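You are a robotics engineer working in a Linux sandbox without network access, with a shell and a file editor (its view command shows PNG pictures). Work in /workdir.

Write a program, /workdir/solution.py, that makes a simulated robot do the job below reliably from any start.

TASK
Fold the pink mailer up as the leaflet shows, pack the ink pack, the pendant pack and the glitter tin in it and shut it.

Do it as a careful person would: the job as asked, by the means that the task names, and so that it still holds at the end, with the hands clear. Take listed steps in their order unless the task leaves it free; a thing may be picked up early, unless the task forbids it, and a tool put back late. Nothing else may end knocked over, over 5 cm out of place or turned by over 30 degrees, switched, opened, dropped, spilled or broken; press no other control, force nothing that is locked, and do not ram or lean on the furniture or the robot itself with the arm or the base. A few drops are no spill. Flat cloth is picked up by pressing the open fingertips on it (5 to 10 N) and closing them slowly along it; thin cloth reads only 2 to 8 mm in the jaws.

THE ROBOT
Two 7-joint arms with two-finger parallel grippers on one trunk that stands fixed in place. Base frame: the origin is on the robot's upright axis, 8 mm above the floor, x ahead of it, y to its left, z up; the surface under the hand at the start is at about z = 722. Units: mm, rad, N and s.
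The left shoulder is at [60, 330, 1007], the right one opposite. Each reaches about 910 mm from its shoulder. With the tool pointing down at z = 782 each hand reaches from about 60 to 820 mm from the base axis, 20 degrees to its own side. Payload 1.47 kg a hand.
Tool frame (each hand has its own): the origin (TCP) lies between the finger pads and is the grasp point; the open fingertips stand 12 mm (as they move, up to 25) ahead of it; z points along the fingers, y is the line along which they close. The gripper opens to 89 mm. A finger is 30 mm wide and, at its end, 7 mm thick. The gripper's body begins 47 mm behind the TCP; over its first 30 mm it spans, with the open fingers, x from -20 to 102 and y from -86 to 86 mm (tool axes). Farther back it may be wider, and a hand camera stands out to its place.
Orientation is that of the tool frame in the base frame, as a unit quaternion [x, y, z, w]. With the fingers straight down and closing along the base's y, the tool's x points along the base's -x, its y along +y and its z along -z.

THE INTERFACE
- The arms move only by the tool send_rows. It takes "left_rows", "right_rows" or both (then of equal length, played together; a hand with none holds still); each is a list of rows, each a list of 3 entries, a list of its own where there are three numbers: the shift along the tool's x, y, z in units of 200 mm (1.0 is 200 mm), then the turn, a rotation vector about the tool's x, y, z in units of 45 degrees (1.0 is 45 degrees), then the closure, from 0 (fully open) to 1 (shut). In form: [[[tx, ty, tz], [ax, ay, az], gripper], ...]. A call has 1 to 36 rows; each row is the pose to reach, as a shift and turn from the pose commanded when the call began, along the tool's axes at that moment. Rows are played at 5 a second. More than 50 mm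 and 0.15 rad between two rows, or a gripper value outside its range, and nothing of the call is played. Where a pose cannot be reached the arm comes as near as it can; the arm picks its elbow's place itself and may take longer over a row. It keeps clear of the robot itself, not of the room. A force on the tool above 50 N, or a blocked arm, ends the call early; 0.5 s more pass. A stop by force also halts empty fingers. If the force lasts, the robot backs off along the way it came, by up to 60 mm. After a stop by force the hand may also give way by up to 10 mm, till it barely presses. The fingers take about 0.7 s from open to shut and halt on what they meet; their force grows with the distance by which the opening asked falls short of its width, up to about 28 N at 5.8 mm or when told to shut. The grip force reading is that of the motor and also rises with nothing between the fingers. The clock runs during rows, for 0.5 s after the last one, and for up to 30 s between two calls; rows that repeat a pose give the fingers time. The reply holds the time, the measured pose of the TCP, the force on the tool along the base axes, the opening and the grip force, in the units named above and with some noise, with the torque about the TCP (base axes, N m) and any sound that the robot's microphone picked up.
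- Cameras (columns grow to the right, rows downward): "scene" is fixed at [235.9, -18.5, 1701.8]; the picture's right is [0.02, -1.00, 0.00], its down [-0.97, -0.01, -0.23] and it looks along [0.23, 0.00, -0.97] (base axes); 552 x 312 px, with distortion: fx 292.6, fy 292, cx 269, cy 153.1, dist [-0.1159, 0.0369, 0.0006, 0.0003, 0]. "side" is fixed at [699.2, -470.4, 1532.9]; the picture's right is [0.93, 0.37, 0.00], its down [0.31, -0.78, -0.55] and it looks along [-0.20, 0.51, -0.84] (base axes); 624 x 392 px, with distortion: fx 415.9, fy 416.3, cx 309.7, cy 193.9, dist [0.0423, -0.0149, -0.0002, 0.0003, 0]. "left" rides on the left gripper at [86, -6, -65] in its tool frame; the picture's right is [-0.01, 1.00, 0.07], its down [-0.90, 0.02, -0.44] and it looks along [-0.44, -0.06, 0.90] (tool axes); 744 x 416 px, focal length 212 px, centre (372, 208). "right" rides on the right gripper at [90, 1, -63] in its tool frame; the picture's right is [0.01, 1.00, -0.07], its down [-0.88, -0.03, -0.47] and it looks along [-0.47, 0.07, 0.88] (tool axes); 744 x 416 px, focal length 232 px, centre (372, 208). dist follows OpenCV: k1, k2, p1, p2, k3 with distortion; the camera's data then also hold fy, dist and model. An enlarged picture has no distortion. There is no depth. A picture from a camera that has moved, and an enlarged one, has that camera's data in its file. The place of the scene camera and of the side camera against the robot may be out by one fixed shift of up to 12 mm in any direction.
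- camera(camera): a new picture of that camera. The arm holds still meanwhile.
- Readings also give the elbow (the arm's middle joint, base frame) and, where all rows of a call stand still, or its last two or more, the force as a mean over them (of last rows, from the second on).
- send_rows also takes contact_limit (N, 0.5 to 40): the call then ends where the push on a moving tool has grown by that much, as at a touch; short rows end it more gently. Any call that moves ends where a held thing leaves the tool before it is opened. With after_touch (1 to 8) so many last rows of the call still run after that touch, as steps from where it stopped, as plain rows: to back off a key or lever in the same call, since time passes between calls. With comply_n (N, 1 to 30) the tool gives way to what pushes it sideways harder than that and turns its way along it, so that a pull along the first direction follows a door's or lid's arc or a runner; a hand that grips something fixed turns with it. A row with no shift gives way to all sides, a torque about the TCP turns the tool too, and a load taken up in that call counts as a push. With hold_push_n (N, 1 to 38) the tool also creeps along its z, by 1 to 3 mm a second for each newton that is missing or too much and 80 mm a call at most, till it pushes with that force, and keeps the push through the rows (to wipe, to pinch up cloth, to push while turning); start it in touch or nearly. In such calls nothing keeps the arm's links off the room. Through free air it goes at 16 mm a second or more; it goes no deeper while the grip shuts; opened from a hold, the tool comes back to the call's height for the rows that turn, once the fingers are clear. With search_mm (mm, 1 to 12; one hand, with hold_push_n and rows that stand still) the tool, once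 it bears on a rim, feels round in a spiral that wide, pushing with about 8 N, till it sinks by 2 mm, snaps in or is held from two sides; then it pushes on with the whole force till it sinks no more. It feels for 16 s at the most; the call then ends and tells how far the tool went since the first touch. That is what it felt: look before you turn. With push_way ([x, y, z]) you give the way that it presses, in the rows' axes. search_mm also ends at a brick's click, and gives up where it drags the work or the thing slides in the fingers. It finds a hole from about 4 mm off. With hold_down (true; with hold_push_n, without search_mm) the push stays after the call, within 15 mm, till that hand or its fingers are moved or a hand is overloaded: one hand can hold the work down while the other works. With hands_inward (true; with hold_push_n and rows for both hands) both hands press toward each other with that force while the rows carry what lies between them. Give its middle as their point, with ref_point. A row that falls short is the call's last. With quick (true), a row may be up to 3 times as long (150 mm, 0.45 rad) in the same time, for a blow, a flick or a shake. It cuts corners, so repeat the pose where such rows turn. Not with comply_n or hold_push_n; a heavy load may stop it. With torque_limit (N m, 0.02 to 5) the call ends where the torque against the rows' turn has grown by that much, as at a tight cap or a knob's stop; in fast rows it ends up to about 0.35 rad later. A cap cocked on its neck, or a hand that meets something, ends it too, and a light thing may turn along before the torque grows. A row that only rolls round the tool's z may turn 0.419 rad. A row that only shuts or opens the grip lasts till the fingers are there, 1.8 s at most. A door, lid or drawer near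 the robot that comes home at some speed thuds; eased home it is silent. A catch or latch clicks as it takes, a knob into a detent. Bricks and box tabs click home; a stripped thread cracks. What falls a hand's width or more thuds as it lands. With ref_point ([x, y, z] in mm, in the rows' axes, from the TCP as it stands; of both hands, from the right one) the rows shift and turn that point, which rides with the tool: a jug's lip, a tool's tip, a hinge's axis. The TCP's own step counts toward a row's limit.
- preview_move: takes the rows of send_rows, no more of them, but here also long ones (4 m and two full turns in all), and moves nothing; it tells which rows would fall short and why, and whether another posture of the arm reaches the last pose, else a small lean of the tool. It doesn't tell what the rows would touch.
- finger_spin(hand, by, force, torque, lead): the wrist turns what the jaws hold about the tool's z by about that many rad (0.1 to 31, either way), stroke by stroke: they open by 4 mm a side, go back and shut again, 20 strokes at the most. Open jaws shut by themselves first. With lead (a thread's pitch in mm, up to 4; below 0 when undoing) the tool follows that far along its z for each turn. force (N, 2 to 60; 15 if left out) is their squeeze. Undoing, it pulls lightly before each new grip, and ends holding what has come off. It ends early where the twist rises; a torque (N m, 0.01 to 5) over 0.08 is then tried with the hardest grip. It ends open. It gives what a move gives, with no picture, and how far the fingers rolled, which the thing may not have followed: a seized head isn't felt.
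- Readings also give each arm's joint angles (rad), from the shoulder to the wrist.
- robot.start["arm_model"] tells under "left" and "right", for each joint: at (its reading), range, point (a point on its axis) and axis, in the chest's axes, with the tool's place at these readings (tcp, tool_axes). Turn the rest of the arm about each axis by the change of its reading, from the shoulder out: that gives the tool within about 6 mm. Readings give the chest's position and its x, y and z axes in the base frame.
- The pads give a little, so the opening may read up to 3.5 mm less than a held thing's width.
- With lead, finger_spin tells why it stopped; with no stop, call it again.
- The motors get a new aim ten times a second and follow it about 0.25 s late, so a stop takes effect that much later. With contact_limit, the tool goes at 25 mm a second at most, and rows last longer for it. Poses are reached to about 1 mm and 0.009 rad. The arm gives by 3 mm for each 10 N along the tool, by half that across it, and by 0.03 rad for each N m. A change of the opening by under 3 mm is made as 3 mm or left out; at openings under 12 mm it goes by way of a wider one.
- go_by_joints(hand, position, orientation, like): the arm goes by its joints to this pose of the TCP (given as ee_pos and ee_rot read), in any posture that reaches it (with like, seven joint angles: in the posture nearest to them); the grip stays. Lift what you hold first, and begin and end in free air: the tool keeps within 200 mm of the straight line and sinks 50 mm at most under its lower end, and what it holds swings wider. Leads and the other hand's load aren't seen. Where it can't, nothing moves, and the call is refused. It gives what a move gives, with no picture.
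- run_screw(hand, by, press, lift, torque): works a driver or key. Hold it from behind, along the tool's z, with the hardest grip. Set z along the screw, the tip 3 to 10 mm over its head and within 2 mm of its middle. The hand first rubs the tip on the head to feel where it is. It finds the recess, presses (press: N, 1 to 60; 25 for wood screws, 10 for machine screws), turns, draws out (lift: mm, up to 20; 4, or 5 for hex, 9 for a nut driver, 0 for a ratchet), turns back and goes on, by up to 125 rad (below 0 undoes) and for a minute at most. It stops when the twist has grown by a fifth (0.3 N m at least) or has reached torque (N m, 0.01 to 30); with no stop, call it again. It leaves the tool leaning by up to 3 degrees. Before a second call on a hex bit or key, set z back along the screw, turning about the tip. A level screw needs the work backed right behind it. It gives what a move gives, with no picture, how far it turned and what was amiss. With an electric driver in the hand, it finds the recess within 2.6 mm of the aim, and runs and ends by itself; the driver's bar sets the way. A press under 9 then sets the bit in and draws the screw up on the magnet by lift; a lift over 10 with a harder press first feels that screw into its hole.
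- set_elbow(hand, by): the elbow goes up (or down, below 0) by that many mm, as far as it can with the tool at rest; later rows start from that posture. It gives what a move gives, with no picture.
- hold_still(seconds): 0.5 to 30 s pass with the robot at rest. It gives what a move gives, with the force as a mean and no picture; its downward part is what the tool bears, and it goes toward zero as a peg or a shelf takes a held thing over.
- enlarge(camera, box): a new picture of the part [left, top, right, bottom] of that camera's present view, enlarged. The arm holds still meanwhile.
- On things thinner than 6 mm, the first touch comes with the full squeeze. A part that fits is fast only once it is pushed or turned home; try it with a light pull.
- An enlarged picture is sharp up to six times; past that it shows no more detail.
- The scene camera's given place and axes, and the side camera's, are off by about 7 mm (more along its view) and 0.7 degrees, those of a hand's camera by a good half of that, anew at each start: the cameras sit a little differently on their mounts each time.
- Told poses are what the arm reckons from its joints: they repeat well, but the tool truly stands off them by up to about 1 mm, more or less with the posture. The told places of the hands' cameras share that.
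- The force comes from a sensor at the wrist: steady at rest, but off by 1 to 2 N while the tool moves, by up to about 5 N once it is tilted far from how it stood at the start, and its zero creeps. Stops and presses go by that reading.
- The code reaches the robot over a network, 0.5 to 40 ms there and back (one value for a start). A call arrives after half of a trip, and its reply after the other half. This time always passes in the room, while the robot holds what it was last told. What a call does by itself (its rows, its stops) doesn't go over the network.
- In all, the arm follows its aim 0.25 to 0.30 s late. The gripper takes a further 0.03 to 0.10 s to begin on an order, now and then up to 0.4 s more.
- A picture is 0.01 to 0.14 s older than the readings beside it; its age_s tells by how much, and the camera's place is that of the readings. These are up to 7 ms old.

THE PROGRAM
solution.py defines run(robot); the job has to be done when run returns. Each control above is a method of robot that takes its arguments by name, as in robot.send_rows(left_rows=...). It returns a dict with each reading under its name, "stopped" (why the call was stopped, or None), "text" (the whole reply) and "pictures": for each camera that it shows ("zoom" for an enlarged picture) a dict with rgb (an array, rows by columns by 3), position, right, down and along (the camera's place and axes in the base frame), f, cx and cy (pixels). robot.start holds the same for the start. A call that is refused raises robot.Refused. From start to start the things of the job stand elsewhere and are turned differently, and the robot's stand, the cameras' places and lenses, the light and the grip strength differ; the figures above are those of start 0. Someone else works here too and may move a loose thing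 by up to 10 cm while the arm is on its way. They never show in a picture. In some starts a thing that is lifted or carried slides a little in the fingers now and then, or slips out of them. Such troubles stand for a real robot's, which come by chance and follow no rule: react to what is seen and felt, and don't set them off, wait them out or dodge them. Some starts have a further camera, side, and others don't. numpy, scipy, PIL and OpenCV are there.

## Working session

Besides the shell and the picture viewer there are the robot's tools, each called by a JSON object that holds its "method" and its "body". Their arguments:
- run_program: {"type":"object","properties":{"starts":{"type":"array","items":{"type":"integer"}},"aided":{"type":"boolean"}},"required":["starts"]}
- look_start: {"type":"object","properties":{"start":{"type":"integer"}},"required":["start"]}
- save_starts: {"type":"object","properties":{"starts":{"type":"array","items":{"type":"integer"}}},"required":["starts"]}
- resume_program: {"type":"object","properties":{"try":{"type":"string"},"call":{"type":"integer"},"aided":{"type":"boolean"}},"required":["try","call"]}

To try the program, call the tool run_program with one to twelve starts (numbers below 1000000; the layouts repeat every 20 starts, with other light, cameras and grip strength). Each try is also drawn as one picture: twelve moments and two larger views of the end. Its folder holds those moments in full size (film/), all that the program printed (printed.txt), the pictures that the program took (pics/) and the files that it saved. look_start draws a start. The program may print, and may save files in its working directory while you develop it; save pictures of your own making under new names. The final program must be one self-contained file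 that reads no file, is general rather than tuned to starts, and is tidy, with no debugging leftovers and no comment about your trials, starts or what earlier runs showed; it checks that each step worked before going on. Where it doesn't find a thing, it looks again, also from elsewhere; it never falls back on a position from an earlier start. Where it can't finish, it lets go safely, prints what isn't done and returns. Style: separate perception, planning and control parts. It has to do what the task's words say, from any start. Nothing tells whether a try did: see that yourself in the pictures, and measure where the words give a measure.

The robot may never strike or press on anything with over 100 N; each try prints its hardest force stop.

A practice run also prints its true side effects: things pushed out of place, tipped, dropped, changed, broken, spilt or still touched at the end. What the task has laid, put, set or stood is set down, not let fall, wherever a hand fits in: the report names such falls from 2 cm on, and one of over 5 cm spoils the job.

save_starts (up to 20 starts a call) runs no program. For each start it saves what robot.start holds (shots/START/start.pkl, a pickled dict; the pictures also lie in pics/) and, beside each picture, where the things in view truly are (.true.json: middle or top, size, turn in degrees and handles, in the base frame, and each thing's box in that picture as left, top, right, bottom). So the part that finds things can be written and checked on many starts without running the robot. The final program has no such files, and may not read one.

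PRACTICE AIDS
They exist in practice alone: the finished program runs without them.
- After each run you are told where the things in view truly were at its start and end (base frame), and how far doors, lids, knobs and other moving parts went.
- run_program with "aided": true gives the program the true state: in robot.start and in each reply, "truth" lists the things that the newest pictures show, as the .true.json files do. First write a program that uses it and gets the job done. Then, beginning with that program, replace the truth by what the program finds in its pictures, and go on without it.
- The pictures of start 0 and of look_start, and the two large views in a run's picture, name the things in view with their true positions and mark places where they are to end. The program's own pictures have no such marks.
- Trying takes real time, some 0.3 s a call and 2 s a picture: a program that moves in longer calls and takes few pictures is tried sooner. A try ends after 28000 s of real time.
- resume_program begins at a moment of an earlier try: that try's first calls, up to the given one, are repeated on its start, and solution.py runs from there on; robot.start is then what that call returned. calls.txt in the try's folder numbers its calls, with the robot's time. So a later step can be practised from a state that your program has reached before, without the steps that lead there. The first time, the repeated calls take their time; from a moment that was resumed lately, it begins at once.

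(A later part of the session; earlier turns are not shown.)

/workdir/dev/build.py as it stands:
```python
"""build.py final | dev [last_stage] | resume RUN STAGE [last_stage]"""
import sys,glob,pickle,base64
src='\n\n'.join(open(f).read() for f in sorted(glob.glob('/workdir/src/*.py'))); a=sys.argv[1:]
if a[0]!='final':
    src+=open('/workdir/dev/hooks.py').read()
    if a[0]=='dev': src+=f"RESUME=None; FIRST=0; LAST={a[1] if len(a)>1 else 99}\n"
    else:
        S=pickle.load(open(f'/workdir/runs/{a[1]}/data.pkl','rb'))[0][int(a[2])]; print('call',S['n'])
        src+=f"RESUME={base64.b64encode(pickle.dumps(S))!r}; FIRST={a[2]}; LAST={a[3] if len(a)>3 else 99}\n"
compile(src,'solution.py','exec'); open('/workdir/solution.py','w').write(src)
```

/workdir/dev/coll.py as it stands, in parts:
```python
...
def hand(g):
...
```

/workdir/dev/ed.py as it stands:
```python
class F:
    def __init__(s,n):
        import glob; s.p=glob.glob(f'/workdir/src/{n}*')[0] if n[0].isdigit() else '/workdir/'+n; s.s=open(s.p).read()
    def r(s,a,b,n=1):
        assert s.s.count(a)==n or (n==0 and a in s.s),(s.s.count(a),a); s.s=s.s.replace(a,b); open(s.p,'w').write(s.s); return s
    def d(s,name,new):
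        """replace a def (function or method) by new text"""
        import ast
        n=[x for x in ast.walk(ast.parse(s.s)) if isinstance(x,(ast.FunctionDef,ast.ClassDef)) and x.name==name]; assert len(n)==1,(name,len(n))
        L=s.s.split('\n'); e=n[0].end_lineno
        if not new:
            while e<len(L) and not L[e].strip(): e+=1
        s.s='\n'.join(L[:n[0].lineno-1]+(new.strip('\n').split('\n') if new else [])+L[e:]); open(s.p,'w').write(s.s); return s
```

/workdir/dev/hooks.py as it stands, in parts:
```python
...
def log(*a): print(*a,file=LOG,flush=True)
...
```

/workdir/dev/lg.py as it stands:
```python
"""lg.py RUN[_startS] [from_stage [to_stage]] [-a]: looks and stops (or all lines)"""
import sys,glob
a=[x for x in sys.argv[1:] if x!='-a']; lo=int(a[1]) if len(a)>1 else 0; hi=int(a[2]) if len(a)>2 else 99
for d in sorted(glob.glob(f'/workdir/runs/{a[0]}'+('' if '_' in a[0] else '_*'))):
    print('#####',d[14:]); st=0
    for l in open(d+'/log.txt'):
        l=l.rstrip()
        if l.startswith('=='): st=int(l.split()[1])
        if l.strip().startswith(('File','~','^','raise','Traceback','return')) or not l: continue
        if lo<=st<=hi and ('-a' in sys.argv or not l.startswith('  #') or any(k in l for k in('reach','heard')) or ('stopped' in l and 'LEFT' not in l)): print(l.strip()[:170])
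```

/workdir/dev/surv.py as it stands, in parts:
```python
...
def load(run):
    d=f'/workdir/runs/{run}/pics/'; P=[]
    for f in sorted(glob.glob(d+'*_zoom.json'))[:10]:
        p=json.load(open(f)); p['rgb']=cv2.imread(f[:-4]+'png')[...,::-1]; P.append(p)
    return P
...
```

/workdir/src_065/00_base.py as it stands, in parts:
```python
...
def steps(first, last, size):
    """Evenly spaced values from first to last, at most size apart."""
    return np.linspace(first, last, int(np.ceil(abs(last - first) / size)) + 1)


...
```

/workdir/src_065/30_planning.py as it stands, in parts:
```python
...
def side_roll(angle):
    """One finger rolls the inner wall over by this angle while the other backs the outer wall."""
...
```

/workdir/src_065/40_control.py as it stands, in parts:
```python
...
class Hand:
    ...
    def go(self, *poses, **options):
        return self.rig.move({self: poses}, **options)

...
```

View /workdir/runs/065_start1012/film.png

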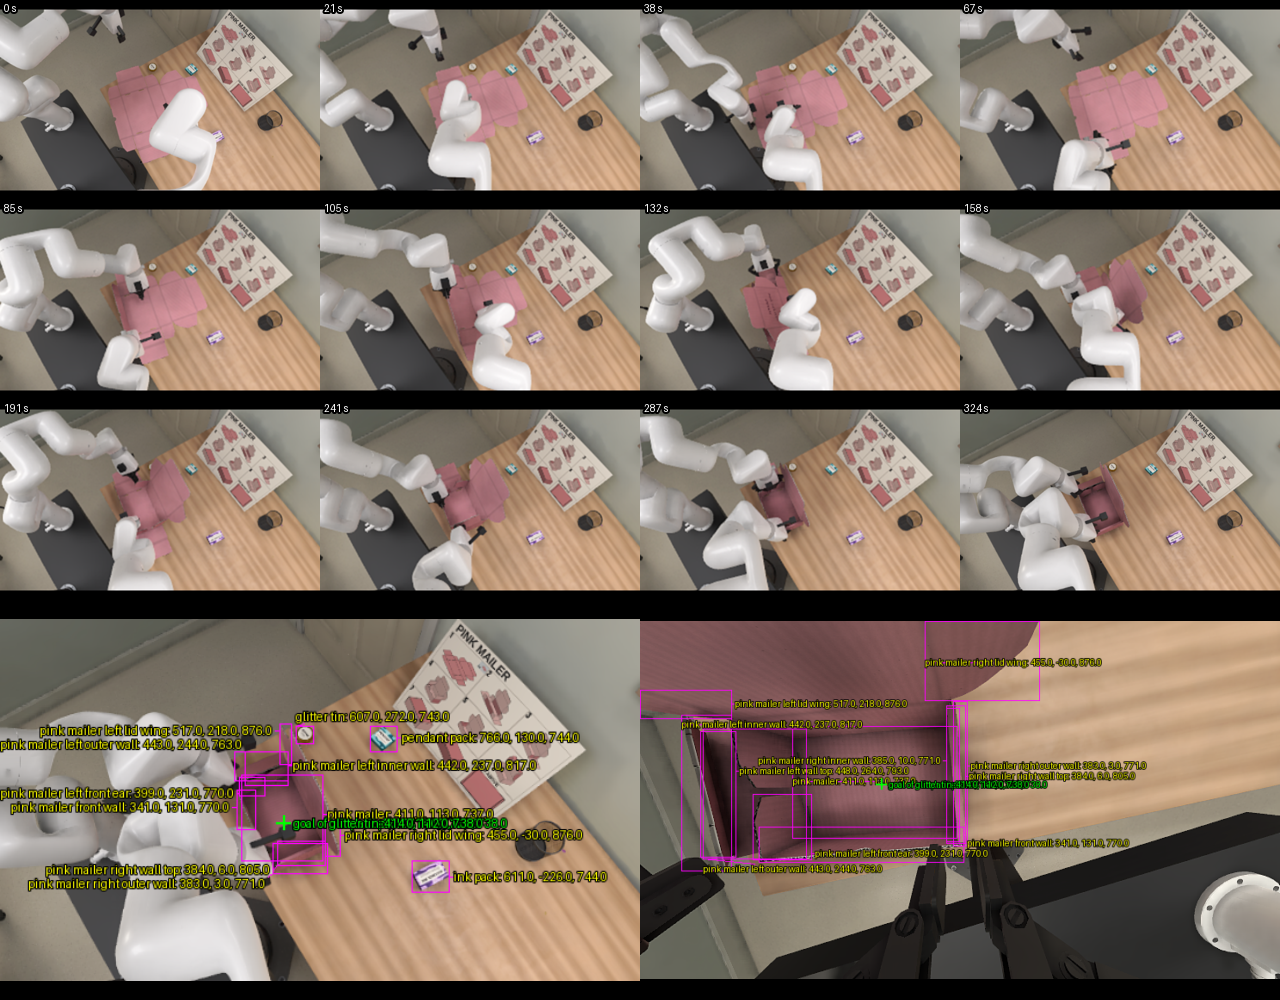

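```bash
cd /workdir; python3 - <<'E'
import glob,re
for f in sorted(glob.glob('runs/05[16]_*/log.txt')+glob.glob('runs/06[15]_*/log.txt')):
    out=[]
    for l in open(f):
        m=re.match(r'\s+#\d+ finish_roll (\w) (\S+) (?:e (\S+) )?F (\S+) gap (\S+)(.*)',l)
        if m: out.append(f"| {m[1]} {m[2]} F {m[4]} g{m[5]}"+(' STOP' if 'limit' in m[6] else ' LEFT' if 'LEFT' in m[6] else ''))
        m=re.match(r'\s+#\d+ pinch_side_wall (\w) (\S+) (?:e (\S+) )?F (\S+) gap (\S+)(.*)',l)
        if m and float(m[5])<33: out.append(f"p{float(m[5]):.0f}/{m[4].split(',')[2]}"+(' STOP' if 'limit' in m[6] else ''))
    if out: print(f[5:-8].replace('start',''),*out)
E
```

```text
051_58 | r -22,103,22 F 1,-7,7 g25.2 p20/6 p16/0 p9/0 | l -22,102,22 F -3,-8,18 g26.4 p23/14 p10/-1
051_60 | r -22,103,22 F 0,-2,12 g23.4 p16/12 p9/-2 | l -22,103,22 F -4,-2,12 g23.4 p9/13
051_61 | r -22,103,21 F -1,-4,11 g23.2 p10/6 | l -22,103,23 F -2,-5,12 g25.2 p19/7 p10/-1
051_62 | l -21,103,23 F 1,-5,7 g22.2 p10/12 | r -21,104,24 F -0,-3,8 g23.0 p10/14
051_63 | l -21,103,22 F 1,-5,10 g24.1 p10/8 | r -22,102,22 F -1,-5,8 g25.2 p10/9
051_64 | r -22,104,23 F 1,-4,12 g22.2 p10/7 | l -22,104,23 F 1,-4,10 g22.6 p10/11
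051_65 | l -21,103,23 F -1,-3,10 g22.7 p10/5 | r -21,101,22 F -13,-2,38 g26.3 p21/18 p9/-0
051_66 | r -22,103,23 F -1,-4,8 g22.3 p9/7 | l -20,100,21 F -1,3,4 g26.4 STOP
056_66 | r -22,104,23 F -1,-3,8 g22.3 p9/8 | l -20,100,21 F -15,-0,44 g27.6 p10/2
056_67 | l -21,104,23 F 2,-3,8 g21.7 p9/10 | r -21,103,24 F -5,-6,22 g24.5 p22/23 p9/-2
056_68 | l -21,103,23 F -1,-3,11 g23.2 p20/8 p10/-1 | r -21,104,22 F 0,-4,7 g22.8 p10/11
056_69 | r -21,104,23 F -1,-3,9 g22.8 p10/6 | l -21,104,22 F 1,-3,6 g23.9 p10/10
056_70 | r -22,103,22 F -0,-2,7 g22.4 p9/6 | l -22,105,24 F 2,-1,9 g23.1 p9/17
056_71 | r -22,104,23 F -1,-3,12 g22.8 p18/11 p9/-1 | l -20,104,22 F -1,-1,17 g24.4 p10/12
056_72 | r -22,103,23 F 1,-5,7 g22.1 p10/9 | l -22,101,21 F -10,-5,39 g26.8 p26/25 p10/-2
056_73 | l -22,103,23 F -0,-3,11 g22.8 p10/8 | r -21,105,22 F 1,-2,5 g23.2 p10/8
056_74 | r -22,104,24 F -2,-2,12 g22.0 p10/10 | l -21,104,23 F 1,-4,9 g22.8 p10/9
056_75 | l -21,104,23 F 1,-4,8 g23.1 p10/8 | r -21,103,23 F -4,-6,20 g26.1 p26/11 p10/-2
056_76 | r -22,103,23 F -0,-4,11 g23.1 p18/9 p10/-2 | l -22,103,23 F 0,-4,12 g24.1 p18/11 p9/-2
056_77 | l -21,103,24 F -1,-3,11 g22.0 p16/10 p9/-2 | r -22,102,24 F -1,-2,20 g24.8 p24/20 p10/-3
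061_301 | r -22,103,22 F -2,-5,12 g20.7 p10/6 | l -22,104,22 F -1,-0,12 g22.8 p10/7
061_303 | l -22,103,23 F -4,-4,17 g22.0 p10/12 | r -21,104,24 F -0,-2,10 g23.9 p19/8 p10/-2
061_305 | l -22,103,25 F -1,-5,13 g22.9 p22/13 p10/-2 | r -22,103,23 F -4,-6,17 g23.2 p9/10
061_318 | r -21,103,23 F -1,-6,10 g23.2 p17/10 p10/-2 | l -21,102,23 F -5,-7,24 g26.0 p26/17 p9/-2
065_1004 | r -22,103,24 F 0,-5,11 g23.9 p22/10 p19/0 p15/2 p9/-0 | l -21,103,22 F -1,-4,12 g26.0 p22/5 p9/-0
065_1005 | l -21,103,23 F -1,-2,10 g22.4 p10/10 | r -20,100,22 F -17,-2,43 g27.2 p20/12 p9/-2
065_1012 | r -22,104,23 F 0,-4,9 g22.8 p10/8 | l -20,100,22 F -10,4,29 g26.8 STOP | l -19,100,21 F -12,5,31 g26.8 STOP
065_1013 | l -22,104,24 F -2,-4,10 g22.4 p9/9 | r -21,103,23 F -3,-3,18 g23.7 p9/8
065_1016 | r -22,103,24 F -1,-4,14 g22.9 p16/16 p10/-2 | l -22,103,22 F -1,-5,11 g22.0 p9/7
065_1018 | r -22,104,22 F -0,-3,10 g21.6 p10/6 | l -22,105,23 F -2,-1,9 g22.3 p10/15
065_1019 | l -22,103,23 F -2,-3,12 g22.1 p10/12 | r -21,104,23 F -1,-3,11 g22.9 p10/14
065_317 | l -22,102,24 F 0,-4,9 g22.8 p10/10 | r -22,105,23 F 3,-1,6 g23.6 p10/19
```

```bash
cd /workdir; cat > /tmp/e.py <<'E'
exec(open('/workdir/dev/ed.py').read())
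F('50').r('''        hand.go(*(side_roll(angle) for angle in steps(70, 175, 5)), step=4, swing=2)
''','''        hand.go(*(side_roll(angle) for angle in steps(70, 145, 5)), step=4, swing=2)
        hand.go(*(side_roll(angle) for angle in steps(150, 175, 2.5)), contact_limit=18)      # the tabs meet the floor
''')
E
python3 /tmp/e.py; python3 dev/build.py resume 065_start1012 7 8
```

```text
call 217
```

{"method": "resume_program", "body": {"try": "065_start1012", "call": 217, "aided": true}}

```text
start 1012: the program ran to its end; ended at 334 s after 26 calls; force stops 0; side effects: none; picture: runs/066_start1012/film.png
truly, at the start (base frame, mm): pink mailer middle [407.0, 116.0, 737.0], turned -109.0 degrees; ink pack middle [611.0, -226.0, 744.0], turned 167.0 degrees; pink mailer inside top [411.0, 114.0, 738.0], turned -109.0 degrees; pendant pack middle [766.0, 129.0, 744.0], turned -89.0 degrees; glitter tin middle [607.0, 272.0, 743.0], turned -94.0 degrees; pink mailer left inner wall middle [481.0, 325.0, 737.0], turned to 0.0 degrees (shut 90.0, open 0.0); pink mailer left wall top middle [469.0, 290.0, 737.0], turned to 0.0 degrees (shut 90.0, open 0.0); pink mailer right back ear middle [458.0, -53.0, 737.0], turned to 0.0 degrees (shut 90.0, open 0.0); pink mailer left outer wall middle [456.0, 255.0, 737.0], turned to 0.0 degrees (shut 90.0, open 0.0); pink mailer right wall top middle [346.0, -59.0, 737.0], turned to 0.0 degrees (shut 90.0, open 0.0); pink mailer right inner wall middle [334.0, -94.0, 737.0], turned to 0.0 degrees (shut 90.0, open 0.0); pink mailer right lid wing middle [564.0, -75.0, 737.0], turned to 0.0 degrees (shut 90.0, open 0.0); pink mailer right outer wall middle [358.0, -24.0, 737.0], turned to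 0.0 degrees (shut 90.0, open 0.0); pink mailer left back ear middle [553.0, 215.0, 737.0], turned to 0.0 degrees (shut 90.0, open 0.0); pink mailer left front ear middle [356.0, 285.0, 737.0], turned to -0.0 degrees (shut 90.0, open 0.0); pink mailer back wall middle [507.0, 80.0, 737.0], turned to -0.0 degrees (shut 90.0, open 0.0)
truly, at the end (base frame, mm): pink mailer middle [410.0, 114.0, 737.0], turned -104.0 degrees; ink pack middle [611.0, -226.0, 744.0], turned 167.0 degrees; pink mailer inside top [414.0, 113.0, 738.0], turned -104.0 degrees; pendant pack middle [766.0, 130.0, 744.0], turned -89.0 degrees; glitter tin middle [607.0, 272.0, 743.0], turned -94.0 degrees; pink mailer right lid wing middle [451.0, -28.0, 876.0], turned to 1.2 degrees (shut 90.0, open 0.0); pink mailer left lid wing middle [513.0, 219.0, 876.0], turned to 0.0 degrees (shut 90.0, open 0.0); pink mailer right wall top middle [383.0, 7.0, 805.0], turned to 87.5 degrees (shut 90.0, open 0.0); pink mailer left wall top middle [437.0, 221.0, 804.0], turned to 92.6 degrees (shut 90.0, open 0.0); pink mailer right outer wall middle [383.0, 3.0, 771.0], turned to 89.6 degrees (shut 90.0, open 0.0); pink mailer left outer wall middle [438.0, 224.0, 771.0], turned to 89.6 degrees (shut 90.0, open 0.0); pink mailer right front ear middle [345.0, 16.0, 770.0], turned to 89.6 degrees (shut 90.0, open 0.0); pink mailer right inner wall middle [384.0, 10.0, 771.0], turned to 91.9 degrees (shut 90.0, open 0.0); pink mailer left front ear middle [399.0, 230.0, 770.0], turned to 89.6 degrees (shut 90.0, open 0.0); pink mailer left inner wall middle [436.0, 217.0, 771.0], turned to 86.8 degrees (shut 90.0, open 0.0); pink mailer right back ear middle [422.0, -3.0, 770.0], turned to 89.6 degrees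 (shut 90.0, open 0.0)
truly, parts that move: pink mailer left inner wall turns from 90 (shut) to 0 (open) degrees: 0 at the start, 0 to 108.1 on the way, 86.8 at the end; pink mailer left wall top turns from 90 (shut) to 0 (open) degrees: 0 at the start, -0.2 to 99.4 on the way, 92.6 at the end; pink mailer right back ear turns from 90 (shut) to 0 (open) degrees: 0 at the start, -11 to 162.1 on the way, 89.6 at the end; pink mailer left outer wall turns from 90 (shut) to 0 (open) degrees: 0 at the start, 0 to 90.4 on the way, 89.6 at the end; pink mailer right wall top turns from 90 (shut) to 0 (open) degrees: 0 at the start, 0 to 88.2 on the way, 87.5 at the end; pink mailer right inner wall turns from 90 (shut) to 0 (open) degrees: 0 at the start, 0 to 109.2 on the way, 91.9 at the end; pink mailer right lid wing turns from 90 (shut) to 0 (open) degrees: 0 at the start, 0 to 1.5 on the way, 1.2 at the end; pink mailer right outer wall turns from 90 (shut) to 0 (open) degrees: 0 at the start, 0 to 90.4 on the way, 89.6 at the end
```

```bash
cd /workdir; python3 dev/lg.py 066_start1012 7 9 -a | cut -c1-200; grep -h "enlarge\|send_rows" runs/066_start1012/calls.txt | sed -n '221,230p'
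```

```text
##### 066_start1012
== 7 locking the second side wall call 217 t=297.0 first=right
#220 LOOK lock_second_side c0.81 409,114,735 -14.0 err -0.8,1.3 -0.0 FW=89/89 BW=93/87 L=-9/-0
#221 start_roll l 9,242,23 F -0,1,0
#222 start_roll l -20,118,114 F 0,2,0
#223 start_roll l -14,91,82 F -0,2,3 gap 68.5
#224 finish_roll l -22,93,26 e -0.2,-1.2,-1.7 F 0,-1,1 gap 41.5
#225 finish_roll l -21,100,23 e 1.4,-7.2,4.2 F -1,0,6 gap 26.8 TOUCH
#226 pinch_side_wall l -21,106,23 e 0.9,-3.7,-1.2 F 0,-1,8 gap 21.2 oF 0,-3,0
#227 pinch_side_wall l -23,98,24 e -1.5,0.7,1.0 F 0,-0,1 gap 36.5
#228 pinch_side_wall l -20,104,25 e 2.2,-5.5,0.5 F -9,0,24 gap 19.5 oF 4,0,0
#229 pinch_side_wall l -22,97,23 F -0,1,1 gap 36.5
#230 pinch_side_wall l -22,109,24 F -0,1,0 gap 9.2
#231 seat_inner_wall l -22,110,24 F 0,0,0 gap 13.2
#232 seat_inner_wall l -2,110,27 F 0,1,1 gap 13.2  heard: click, click
#233 seat_inner_wall l -3,110,26 F -0,-1,1 gap 10.5
#234 seat_inner_wall l -3,110,15 e -0.1,0.1,10.2 F -1,-1,4 gap 10.5 TOUCH
#235 seat_inner_wall l -3,110,25 F -0,1,0 gap 34.5
#238 LOOK finish_roll c0.64 410,115,735 -14.1 err -0.7,1.2 -0.1
#239 lock_second_side r -16,109,34 F 1,-0,0 gap 34.5
#239 lock_second_side l -15,110,34 F 0,1,0 gap 34.5
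#240 lock_second_side r -10,240,190 F 1,-0,0 gap 34.5
#240 lock_second_side l -10,240,190 F -0,1,0 gap 34.5
#243 LOOK lock_second_side c0.74 409,115,735 -14.1 err -0.9,0.3 -0.1 LOW=90/90 ROW=90/90
== 8 packing the things call 243 t=333.9 first=right
223 307.8 s send_rows
224 314.3 s send_rows
225 316.4 s send_rows
226 317.9 s send_rows
227 319.0 s send_rows
228 320.4 s send_rows
229 321.5 s send_rows
230 323.0 s send_rows
231 323.9 s send_rows
232 325.7 s send_rows
```

```bash
cd /workdir; cat > /tmp/e.py <<'E'
exec(open('/workdir/dev/ed.py').read())
F('50').r('do not reach their slots", 6)','do not reach their slots", 9)')
E
python3 /tmp/e.py; python3 - <<'E'
import glob,json,collections,numpy as np
S=collections.defaultdict(list)
for f in glob.glob('shots/*/pics/*.true.json'):
    for t in json.load(open(f))['things']:
        if t['name'] in('pink mailer','ink pack','pendant pack','glitter tin'): S[t['name']].append(t['size'])
for k,v in S.items(): print(k,len(v),np.min(v,0),np.max(v,0))
E
(cd dev; python3 dry.py c 3 | head -1); python3 dev/build.py final; awk 'length>120' solution.py | wc -l; md5sum solution.py; rm -rf src_067; cp -r src src_067
```

```text
pink mailer 400 [226. 143.   3.] [226. 143.   3.]
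ink pack 400 [74. 45. 17.] [80. 48. 18.]
pendant pack 400 [48. 48. 16.] [55. 55. 18.]
glitter tin 400 [46. 46. 16.] [49. 49. 17.]
252 calls 507.79999999999995 s left
0
8b58ecb4b890ff9f18a0a4ed4726d431  solution.py
```

{"method": "run_program", "body": {"starts": [320,321,322,323,324,325,326,327,328,329,330,331]}}

```text
start 320: the program ran to its end; ended at 589 s after 456 calls; force stops 0; side effects: none; picture: runs/067_start320/film.png
truly, at the start (base frame, mm): pink mailer middle [375.0, 10.0, 723.0], turned -101.0 degrees; ink pack middle [628.0, -260.0, 730.0], turned 4.0 degrees; pink mailer inside top [379.0, 9.0, 725.0], turned -101.0 degrees; pendant pack middle [686.0, 146.0, 730.0], turned -130.0 degrees; glitter tin middle [639.0, 240.0, 730.0], turned 141.0 degrees; pink mailer left inner wall middle [415.0, 227.0, 723.0], turned to 0.0 degrees (shut 90.0, open 0.0); pink mailer left wall top middle [408.0, 191.0, 723.0], turned to 0.0 degrees (shut 90.0, open 0.0); pink mailer right back ear middle [451.0, -150.0, 723.0], turned to 0.0 degrees (shut 90.0, open 0.0); pink mailer left outer wall middle [402.0, 155.0, 723.0], turned to 0.0 degrees (shut 90.0, open 0.0); pink mailer left back ear middle [503.0, 130.0, 723.0], turned to 0.0 degrees (shut 90.0, open 0.0); pink mailer right outer wall middle [348.0, -135.0, 723.0], turned to 0.0 degrees (shut 90.0, open 0.0); pink mailer right wall top middle [341.0, -172.0, 723.0], turned to 0.0 degrees (shut 90.0, open 0.0); pink mailer right inner wall middle [334.0, -208.0, 723.0], turned to 0.0 degrees (shut 90.0, open 0.0); pink mailer right lid wing middle [559.0, -155.0, 723.0], turned to 0.0 degrees (shut 90.0, open 0.0); pink mailer back wall middle [478.0, -10.0, 723.0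], turned to -0.0 degrees (shut 90.0, open 0.0); pink mailer left front ear middle [298.0, 169.0, 723.0], turned to -0.0 degrees (shut 90.0, open 0.0)
truly, at the end (base frame, mm): pink mailer middle [442.0, 0.0, 723.0], turned -94.0 degrees; ink pack middle [434.0, -38.0, 733.0], turned -3.0 degrees; pink mailer inside top [446.0, -1.0, 725.0], turned -94.0 degrees; pendant pack middle [475.0, 30.0, 733.0], turned 177.0 degrees; glitter tin middle [415.0, 36.0, 733.0], turned -162.0 degrees; pink mailer left wall top middle [449.0, 109.0, 791.0], turned to 92.3 degrees (shut 90.0, open 0.0); pink mailer right wall top middle [435.0, -110.0, 791.0], turned to 90.0 degrees (shut 90.0, open 0.0); pink mailer left outer wall middle [449.0, 113.0, 757.0], turned to 89.6 degrees (shut 90.0, open 0.0); pink mailer left front ear middle [410.0, 112.0, 756.0], turned to 89.6 degrees (shut 90.0, open 0.0); pink mailer right outer wall middle [435.0, -114.0, 757.0], turned to 89.6 degrees (shut 90.0, open 0.0); pink mailer right front ear middle [396.0, -108.0, 756.0], turned to 89.6 degrees (shut 90.0, open 0.0); pink mailer left inner wall middle [449.0, 106.0, 757.0], turned to 87.1 degrees (shut 90.0, open 0.0); pink mailer left lid wing middle [448.0, 97.0, 763.0], turned to 99.9 degrees (shut 90.0, open 0.0); pink mailer right lid wing middle [435.0, -100.0, 763.0], turned to 94.6 degrees (shut 90.0, open 0.0); pink mailer right inner wall middle [435.0, -107.0, 758.0], turned to 89.4 degrees (shut 90.0, open 0.0); pink mailer left back ear middle [487.0, 107.0, 755.0], turned to 89.6 degrees (shut 90.0, open 0.0)
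truly, parts that move: pink mailer left inner wall turns from 90 (shut) to 0 (open) degrees: 0 at the start, 0 to 109.5 on the way, 87.1 at the end; pink mailer left wall top turns from 90 (shut) to 0 (open) degrees: 0 at the start, -0.2 to 99.5 on the way, 92.3 at the end; pink mailer right back ear turns from 90 (shut) to 0 (open) degrees: 0 at the start, -10.9 to 162.2 on the way, 89.6 at the end; pink mailer left outer wall turns from 90 (shut) to 0 (open) degrees: 0 at the start, 0 to 90.4 on the way, 89.6 at the end; pink mailer left back ear turns from 90 (shut) to 0 (open) degrees: 0 at the start, -10.9 to 167.9 on the way, 89.6 at the end; pink mailer right outer wall turns from 90 (shut) to 0 (open) degrees: 0 at the start, 0 to 90.4 on the way, 89.6 at the end; pink mailer right wall top turns from 90 (shut) to 0 (open) degrees: 0 at the start, 0 to 98.8 on the way, 90 at the end; pink mailer right inner wall turns from 90 (shut) to 0 (open) degrees: 0 at the start, 0 to 109.5 on the way, 89.4 at the end
The mailer is folded, packed and shut.

start 321: the program ran to its end; ended at 542 s after 417 calls; force stops 0; side effects: none; picture: runs/067_start321/film.png
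truly, at the start (base frame, mm): pink mailer middle [401.0, -6.0, 729.0], turned -96.0 degrees; ink pack middle [584.0, -274.0, 737.0], turned 99.0 degrees; pink mailer inside top [405.0, -6.0, 731.0], turned -96.0 degrees; pendant pack middle [732.0, 191.0, 736.0], turned 12.0 degrees; glitter tin middle [573.0, 238.0, 736.0], turned -98.0 degrees; pink mailer left back ear middle [520.0, 124.0, 729.0], turned to 0.0 degrees (shut 90.0, open 0.0); pink mailer left inner wall middle [424.0, 214.0, 729.0], turned to 0.0 degrees (shut 90.0, open 0.0); pink mailer left wall top middle [420.0, 178.0, 729.0], turned to 0.0 degrees (shut 90.0, open 0.0); pink mailer left lid wing middle [624.0, 98.0, 729.0], turned to 0.0 degrees (shut 90.0, open 0.0); pink mailer right lid wing middle [597.0, -156.0, 729.0], turned to 0.0 degrees (shut 90.0, open 0.0); pink mailer right back ear middle [489.0, -159.0, 729.0], turned to 0.0 degrees (shut 90.0, open 0.0); pink mailer left outer wall middle [417.0, 141.0, 729.0], turned to 0.0 degrees (shut 90.0, open 0.0); hardener bottle middle [662.0, -473.0, 804.0], turned -78.0 degrees; pink mailer right inner wall middle [377.0, -226.0, 729.0], turned to 0.0 degrees (shut 90.0, open 0.0); pink mailer right wall top middle [381.0, -190.0, 729.0], turned to 0.0 degrees (shut 90.0, open 0.0); pink mailer right outer wall middle [385.0, -153.0, 729.0], turned to 0.0 degrees (shut 90.0, open 0.0)
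truly, at the end (base frame, mm): pink mailer middle [447.0, -14.0, 729.0], turned -94.0 degrees; ink pack middle [439.0, -51.0, 740.0], turned 176.0 degrees; pink mailer inside top [451.0, -15.0, 731.0], turned -94.0 degrees; pendant pack middle [481.0, 18.0, 739.0], turned -4.0 degrees; glitter tin middle [414.0, 24.0, 739.0], turned -57.0 degrees; pink mailer left wall top middle [455.0, 95.0, 797.0], turned to 91.9 degrees (shut 90.0, open 0.0); pink mailer right wall top middle [440.0, -124.0, 798.0], turned to 90.1 degrees (shut 90.0, open 0.0); pink mailer left outer wall middle [455.0, 99.0, 764.0], turned to 89.6 degrees (shut 90.0, open 0.0); pink mailer left front ear middle [415.0, 98.0, 763.0], turned to 89.6 degrees (shut 90.0, open 0.0); pink mailer left inner wall middle [454.0, 92.0, 764.0], turned to 87.5 degrees (shut 90.0, open 0.0); pink mailer left lid wing middle [453.0, 84.0, 770.0], turned to 97.8 degrees (shut 90.0, open 0.0); pink mailer right outer wall middle [439.0, -128.0, 764.0], turned to 89.6 degrees (shut 90.0, open 0.0); pink mailer right front ear middle [400.0, -122.0, 763.0], turned to 89.6 degrees (shut 90.0, open 0.0); pink mailer right inner wall middle [440.0, -121.0, 764.0], turned to 89.2 degrees (shut 90.0, open 0.0); pink mailer right lid wing middle [440.0, -113.0, 770.0], turned to 97.9 degrees (shut 90.0, open 0.0); pink mailer left back ear middle [493.0, 93.0, 762.0], turned to 89.6 degrees (shut 90.0, open 0.0)
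truly, parts that move: pink mailer left back ear turns from 90 (shut) to 0 (open) degrees: 0 at the start, -11.3 to 169.8 on the way, 89.6 at the end; pink mailer left inner wall turns from 90 (shut) to 0 (open) degrees: 0 at the start, 0 to 109.5 on the way, 87.5 at the end; pink mailer left wall top turns from 90 (shut) to 0 (open) degrees: 0 at the start, -0.2 to 99.5 on the way, 91.9 at the end; pink mailer left lid wing turns from 90 (shut) to 0 (open) degrees: 0 at the start, -9.1 to 168.7 on the way, 97.8 at the end; pink mailer right lid wing turns from 90 (shut) to 0 (open) degrees: 0 at the start, 0 to 167.2 on the way, 97.9 at the end; pink mailer right back ear turns from 90 (shut) to 0 (open) degrees: 0 at the start, -11.3 to 164.5 on the way, 89.6 at the end; pink mailer left outer wall turns from 90 (shut) to 0 (open) degrees: 0 at the start, 0 to 90.4 on the way, 89.6 at the end; pink mailer right inner wall turns from 90 (shut) to 0 (open) degrees: 0 at the start, 0 to 108 on the way, 89.2 at the end
The mailer is folded, packed and shut.

start 322: the program ran to its end; ended at 561 s after 415 calls; force stops 0; side effects: none; picture: runs/067_start322/film.png
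truly, at the start (base frame, mm): pink mailer middle [429.0, -29.0, 737.0], turned -86.0 degrees; ink pack middle [585.0, -261.0, 744.0], turned 98.0 degrees; pink mailer inside top [433.0, -29.0, 739.0], turned -86.0 degrees; pendant pack middle [714.0, 229.0, 745.0], turned 152.0 degrees; glitter tin middle [590.0, 226.0, 744.0], turned -133.0 degrees; pink mailer right inner wall middle [446.0, -250.0, 737.0], turned to 0.0 degrees (shut 90.0, open 0.0); pink mailer right wall top middle [443.0, -213.0, 737.0], turned to 0.0 degrees (shut 90.0, open 0.0); pink mailer right outer wall middle [440.0, -176.0, 737.0], turned to 0.0 degrees (shut 90.0, open 0.0); pink mailer right back ear middle [544.0, -163.0, 737.0], turned to 0.0 degrees (shut 90.0, open 0.0); pink mailer left inner wall middle [413.0, 192.0, 737.0], turned to 0.0 degrees (shut 90.0, open 0.0); pink mailer left wall top middle [415.0, 155.0, 737.0], turned to 0.0 degrees (shut 90.0, open 0.0); pink mailer left outer wall middle [418.0, 118.0, 737.0], turned to 0.0 degrees (shut 90.0, open 0.0); pink mailer right front ear middle [336.0, -179.0, 737.0], turned to -0.0 degrees (shut 90.0, open 0.0); pink mailer left back ear middle [522.0, 121.0, 737.0], turned to 0.0 degrees (shut 90.0, open 0.0); pink mailer right lid wing middle [649.0, -141.0, 737.0], turned to 0.0 degrees (shut 90.0, open 0.0); pink mailer left front ear middle [315.0, 105.0, 737.0], turned to -0.0 degrees (shut 90.0, open 0.0)
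truly, at the end (base frame, mm): pink mailer middle [473.0, -22.0, 737.0], turned -86.0 degrees; ink pack middle [471.0, -58.0, 747.0], turned 5.0 degrees; pink mailer inside top [477.0, -21.0, 739.0], turned -86.0 degrees; pendant pack middle [503.0, 15.0, 748.0], turned -176.0 degrees; glitter tin middle [444.0, 14.0, 747.0], turned -99.0 degrees; pink mailer right wall top middle [481.0, -131.0, 805.0], turned to 91.7 degrees (shut 90.0, open 0.0); pink mailer left wall top middle [464.0, 88.0, 805.0], turned to 89.5 degrees (shut 90.0, open 0.0); pink mailer right outer wall middle [481.0, -135.0, 772.0], turned to 89.6 degrees (shut 90.0, open 0.0); pink mailer right front ear middle [441.0, -134.0, 771.0], turned to 89.6 degrees (shut 90.0, open 0.0); pink mailer right inner wall middle [480.0, -128.0, 772.0], turned to 87.7 degrees (shut 90.0, open 0.0); pink mailer left outer wall middle [464.0, 92.0, 772.0], turned to 89.6 degrees (shut 90.0, open 0.0); pink mailer left front ear middle [425.0, 85.0, 771.0], turned to 89.6 degrees (shut 90.0, open 0.0); pink mailer right lid wing middle [479.0, -120.0, 778.0], turned to 97.9 degrees (shut 90.0, open 0.0); pink mailer left inner wall middle [465.0, 85.0, 772.0], turned to 89.9 degrees (shut 90.0, open 0.0); pink mailer left lid wing middle [465.0, 77.0, 778.0], turned to 97.8 degrees (shut 90.0, open 0.0); pink mailer right back ear middle [519.0, -129.0, 770.0], turned to 89.6 degrees (shut 90.0, open 0.0)
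truly, parts that move: pink mailer right inner wall turns from 90 (shut) to 0 (open) degrees: 0 at the start, 0 to 108.9 on the way, 87.7 at the end; pink mailer right wall top turns from 90 (shut) to 0 (open) degrees: 0 at the start, -0.2 to 99.2 on the way, 91.7 at the end; pink mailer right outer wall turns from 90 (shut) to 0 (open) degrees: 0 at the start, 0 to 90.4 on the way, 89.6 at the end; pink mailer right back ear turns from 90 (shut) to 0 (open) degrees: 0 at the start, -9.2 to 168.6 on the way, 89.6 at the end; pink mailer left inner wall turns from 90 (shut) to 0 (open) degrees: 0 at the start, 0 to 108.8 on the way, 89.9 at the end; pink mailer left wall top turns from 90 (shut) to 0 (open) degrees: 0 at the start, 0 to 98.8 on the way, 89.5 at the end; pink mailer left outer wall turns from 90 (shut) to 0 (open) degrees: 0 at the start, 0 to 90.4 on the way, 89.6 at the end; pink mailer right front ear turns from 90 (shut) to 0 (open) degrees: -0 at the start, -12.5 to 169.8 on the way, 89.6 at the end
The mailer is folded, packed and shut.

start 323: the program ran to its end; ended at 564 s after 424 calls; force stops 0; side effects: none; picture: runs/067_start323/film.png
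truly, at the start (base frame, mm): pink mailer middle [425.0, 29.0, 731.0], turned -85.0 degrees; ink pack middle [694.0, -254.0, 738.0], turned 83.0 degrees; pink mailer inside top [429.0, 29.0, 733.0], turned -85.0 degrees; pendant pack middle [714.0, 266.0, 738.0], turned 150.0 degrees; glitter tin middle [537.0, 246.0, 738.0], turned -78.0 degrees; pink mailer right wall top middle [442.0, -155.0, 731.0], turned to 0.0 degrees (shut 90.0, open 0.0); pink mailer right outer wall middle [438.0, -118.0, 731.0], turned to 0.0 degrees (shut 90.0, open 0.0); pink mailer right inner wall middle [445.0, -192.0, 731.0], turned to 0.0 degrees (shut 90.0, open 0.0); pink mailer right back ear middle [542.0, -103.0, 731.0], turned to 0.0 degrees (shut 90.0, open 0.0); pink mailer right front ear middle [334.0, -123.0, 731.0], turned to -0.0 degrees (shut 90.0, open 0.0); pink mailer left inner wall middle [404.0, 250.0, 731.0], turned to 0.0 degrees (shut 90.0, open 0.0); pink mailer left wall top middle [407.0, 213.0, 731.0], turned to 0.0 degrees (shut 90.0, open 0.0); pink mailer left outer wall middle [411.0, 176.0, 731.0], turned to 0.0 degrees (shut 90.0, open 0.0); pink mailer left front ear middle [307.0, 161.0, 731.0], turned to -0.0 degrees (shut 90.0, open 0.0); pink mailer back wall middle [530.0, 39.0, 731.0], turned to -0.0 degrees (shut 90.0, open 0.0); pink mailer front wall middle [320.0, 19.0, 731.0], turned to 0.0 degrees (shut 90.0, open 0.0)
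truly, at the end (base frame, mm): pink mailer middle [462.0, 37.0, 731.0], turned -86.0 degrees; ink pack middle [459.0, 1.0, 741.0], turned -176.0 degrees; pink mailer inside top [466.0, 37.0, 733.0], turned -86.0 degrees; pendant pack middle [488.0, 74.0, 741.0], turned -176.0 degrees; glitter tin middle [430.0, 72.0, 741.0], turned -14.0 degrees; pink mailer right wall top middle [469.0, -73.0, 799.0], turned to 92.0 degrees (shut 90.0, open 0.0); pink mailer left wall top middle [454.0, 147.0, 799.0], turned to 89.9 degrees (shut 90.0, open 0.0); pink mailer right outer wall middle [469.0, -76.0, 765.0], turned to 89.6 degrees (shut 90.0, open 0.0); pink mailer right front ear middle [430.0, -76.0, 764.0], turned to 89.6 degrees (shut 90.0, open 0.0); pink mailer right inner wall middle [469.0, -69.0, 765.0], turned to 87.4 degrees (shut 90.0, open 0.0); pink mailer right lid wing middle [468.0, -61.0, 771.0], turned to 98.0 degrees (shut 90.0, open 0.0); pink mailer left outer wall middle [454.0, 150.0, 765.0], turned to 89.6 degrees (shut 90.0, open 0.0); pink mailer left front ear middle [415.0, 144.0, 764.0], turned to 89.6 degrees (shut 90.0, open 0.0); pink mailer right back ear middle [507.0, -70.0, 763.0], turned to 89.6 degrees (shut 90.0, open 0.0); pink mailer left inner wall middle [454.0, 143.0, 766.0], turned to 89.5 degrees (shut 90.0, open 0.0); pink mailer left lid wing middle [454.0, 133.0, 771.0], turned to 101.3 degrees (shut 90.0, open 0.0)
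truly, parts that move: pink mailer right wall top turns from 90 (shut) to 0 (open) degrees: 0 at the start, -0.2 to 99.2 on the way, 92 at the end; pink mailer right outer wall turns from 90 (shut) to 0 (open) degrees: 0 at the start, -0.1 to 90.4 on the way, 89.6 at the end; pink mailer right inner wall turns from 90 (shut) to 0 (open) degrees: 0 at the start, 0 to 108.5 on the way, 87.4 at the end; pink mailer right back ear turns from 90 (shut) to 0 (open) degrees: 0 at the start, -10.1 to 164.4 on the way, 89.6 at the end; pink mailer right front ear turns from 90 (shut) to 0 (open) degrees: -0 at the start, -14.9 to 168.6 on the way, 89.6 at the end; pink mailer left inner wall turns from 90 (shut) to 0 (open) degrees: 0 at the start, 0 to 109.4 on the way, 89.5 at the end; pink mailer left wall top turns from 90 (shut) to 0 (open) degrees: 0 at the start, 0 to 96.1 on the way, 89.9 at the end; pink mailer left outer wall turns from 90 (shut) to 0 (open) degrees: 0 at the start, 0 to 90.4 on the way, 89.6 at the end
The mailer is folded, packed and shut.

start 324: the program ran to its end; ended at 562 s after 422 calls; force stops 0; side effects: none; picture: runs/067_start324/film.png
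truly, at the start (base frame, mm): pink mailer middle [388.0, 39.0, 727.0], turned -99.0 degrees; ink pack middle [688.0, -196.0, 735.0], turned -159.0 degrees; pink mailer inside top [392.0, 39.0, 729.0], turned -99.0 degrees; pendant pack middle [757.0, 174.0, 734.0], turned -101.0 degrees; glitter tin middle [656.0, 224.0, 734.0], turned -130.0 degrees; pink mailer right back ear middle [468.0, -118.0, 727.0], turned to 0.0 degrees (shut 90.0, open 0.0); pink mailer right wall top middle [359.0, -143.0, 727.0], turned to 0.0 degrees (shut 90.0, open 0.0); pink mailer right outer wall middle [365.0, -106.0, 727.0], turned to 0.0 degrees (shut 90.0, open 0.0); pink mailer right inner wall middle [353.0, -179.0, 727.0], turned to 0.0 degrees (shut 90.0, open 0.0); pink mailer left outer wall middle [412.0, 185.0, 727.0], turned to 0.0 degrees (shut 90.0, open 0.0); pink mailer left wall top middle [418.0, 222.0, 727.0], turned to 0.0 degrees (shut 90.0, open 0.0); pink mailer left inner wall middle [424.0, 258.0, 727.0], turned to 0.0 degrees (shut 90.0, open 0.0); pink mailer right lid wing middle [576.0, -121.0, 727.0], turned to 0.0 degrees (shut 90.0, open 0.0); pink mailer left back ear middle [514.0, 163.0, 727.0], turned to 0.0 degrees (shut 90.0, open 0.0); pink mailer left front ear middle [309.0, 197.0, 727.0], turned to -0.0 degrees (shut 90.0, open 0.0); pink mailer back wall middle [493.0, 22.0, 727.0], turned to -0.0 degrees (shut 90.0, open 0.0)
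truly, at the end (base frame, mm): pink mailer middle [430.0, 22.0, 727.0], turned -95.0 degrees; ink pack middle [421.0, -14.0, 738.0], turned 175.0 degrees; pink mailer inside top [434.0, 22.0, 729.0], turned -95.0 degrees; pendant pack middle [461.0, 53.0, 737.0], turned -95.0 degrees; glitter tin middle [403.0, 62.0, 737.0], turned -120.0 degrees; pink mailer right wall top middle [419.0, -88.0, 796.0], turned to 89.1 degrees (shut 90.0, open 0.0); pink mailer left wall top middle [440.0, 132.0, 795.0], turned to 92.5 degrees (shut 90.0, open 0.0); pink mailer left outer wall middle [440.0, 135.0, 762.0], turned to 89.6 degrees (shut 90.0, open 0.0); pink mailer right outer wall middle [419.0, -91.0, 762.0], turned to 89.6 degrees (shut 90.0, open 0.0); pink mailer left front ear middle [401.0, 136.0, 761.0], turned to 89.6 degrees (shut 90.0, open 0.0); pink mailer right front ear middle [380.0, -84.0, 761.0], turned to 89.6 degrees (shut 90.0, open 0.0); pink mailer left inner wall middle [440.0, 128.0, 762.0], turned to 86.9 degrees (shut 90.0, open 0.0); pink mailer left lid wing middle [438.0, 121.0, 768.0], turned to 97.2 degrees (shut 90.0, open 0.0); pink mailer right inner wall middle [420.0, -84.0, 762.0], turned to 90.3 degrees (shut 90.0, open 0.0); pink mailer right lid wing middle [420.0, -76.0, 768.0], turned to 97.8 degrees (shut 90.0, open 0.0); pink mailer left back ear middle [478.0, 128.0, 760.0], turned to 89.6 degrees (shut 90.0, open 0.0)
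truly, parts that move: pink mailer right back ear turns from 90 (shut) to 0 (open) degrees: 0 at the start, -11.3 to 163.2 on the way, 89.6 at the end; pink mailer right wall top turns from 90 (shut) to 0 (open) degrees: 0 at the start, 0 to 99.5 on the way, 89.1 at the end; pink mailer right outer wall turns from 90 (shut) to 0 (open) degrees: 0 at the start, 0 to 90.4 on the way, 89.6 at the end; pink mailer right inner wall turns from 90 (shut) to 0 (open) degrees: 0 at the start, 0 to 108.9 on the way, 90.3 at the end; pink mailer left outer wall turns from 90 (shut) to 0 (open) degrees: 0 at the start, 0 to 90.4 on the way, 89.6 at the end; pink mailer left wall top turns from 90 (shut) to 0 (open) degrees: 0 at the start, -0.2 to 99.7 on the way, 92.5 at the end; pink mailer left inner wall turns from 90 (shut) to 0 (open) degrees: 0 at the start, 0 to 108.4 on the way, 86.9 at the end; pink mailer right lid wing turns from 90 (shut) to 0 (open) degrees: 0 at the start, 0 to 164.5 on the way, 97.8 at the end
The mailer is folded, packed and shut.

start 325: the program ran to its end; ended at 535 s after 418 calls; force stops 0; side effects: none; picture: runs/067_start325/film.png
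truly, at the start (base frame, mm): pink mailer middle [405.0, -71.0, 737.0], turned -91.0 degrees; ink pack middle [552.0, -334.0, 744.0], turned -53.0 degrees; pink mailer inside top [409.0, -71.0, 738.0], turned -91.0 degrees; pendant pack middle [633.0, 235.0, 744.0], turned 128.0 degrees; glitter tin middle [505.0, 194.0, 744.0], turned -177.0 degrees; pink mailer right wall top middle [403.0, -255.0, 737.0], turned to 0.0 degrees (shut 90.0, open 0.0); pink mailer right outer wall middle [403.0, -218.0, 737.0], turned to 0.0 degrees (shut 90.0, open 0.0); pink mailer right inner wall middle [403.0, -292.0, 737.0], turned to 0.0 degrees (shut 90.0, open 0.0); pink mailer right back ear middle [508.0, -214.0, 737.0], turned to 0.0 degrees (shut 90.0, open 0.0); pink mailer right front ear middle [299.0, -212.0, 737.0], turned to -0.0 degrees (shut 90.0, open 0.0); pink mailer left inner wall middle [407.0, 151.0, 737.0], turned to 0.0 degrees (shut 90.0, open 0.0); pink mailer left wall top middle [406.0, 114.0, 737.0], turned to 0.0 degrees (shut 90.0, open 0.0); pink mailer left outer wall middle [406.0, 77.0, 737.0], turned to 0.0 degrees (shut 90.0, open 0.0); pink mailer back wall middle [510.0, -72.0, 737.0], turned to -0.0 degrees (shut 90.0, open 0.0); pink mailer right lid wing middle [615.0, -200.0, 737.0], turned to 0.0 degrees (shut 90.0, open 0.0); pink mailer left back ear middle [510.0, 71.0, 737.0], turned to 0.0 degrees (shut 90.0, open 0.0)
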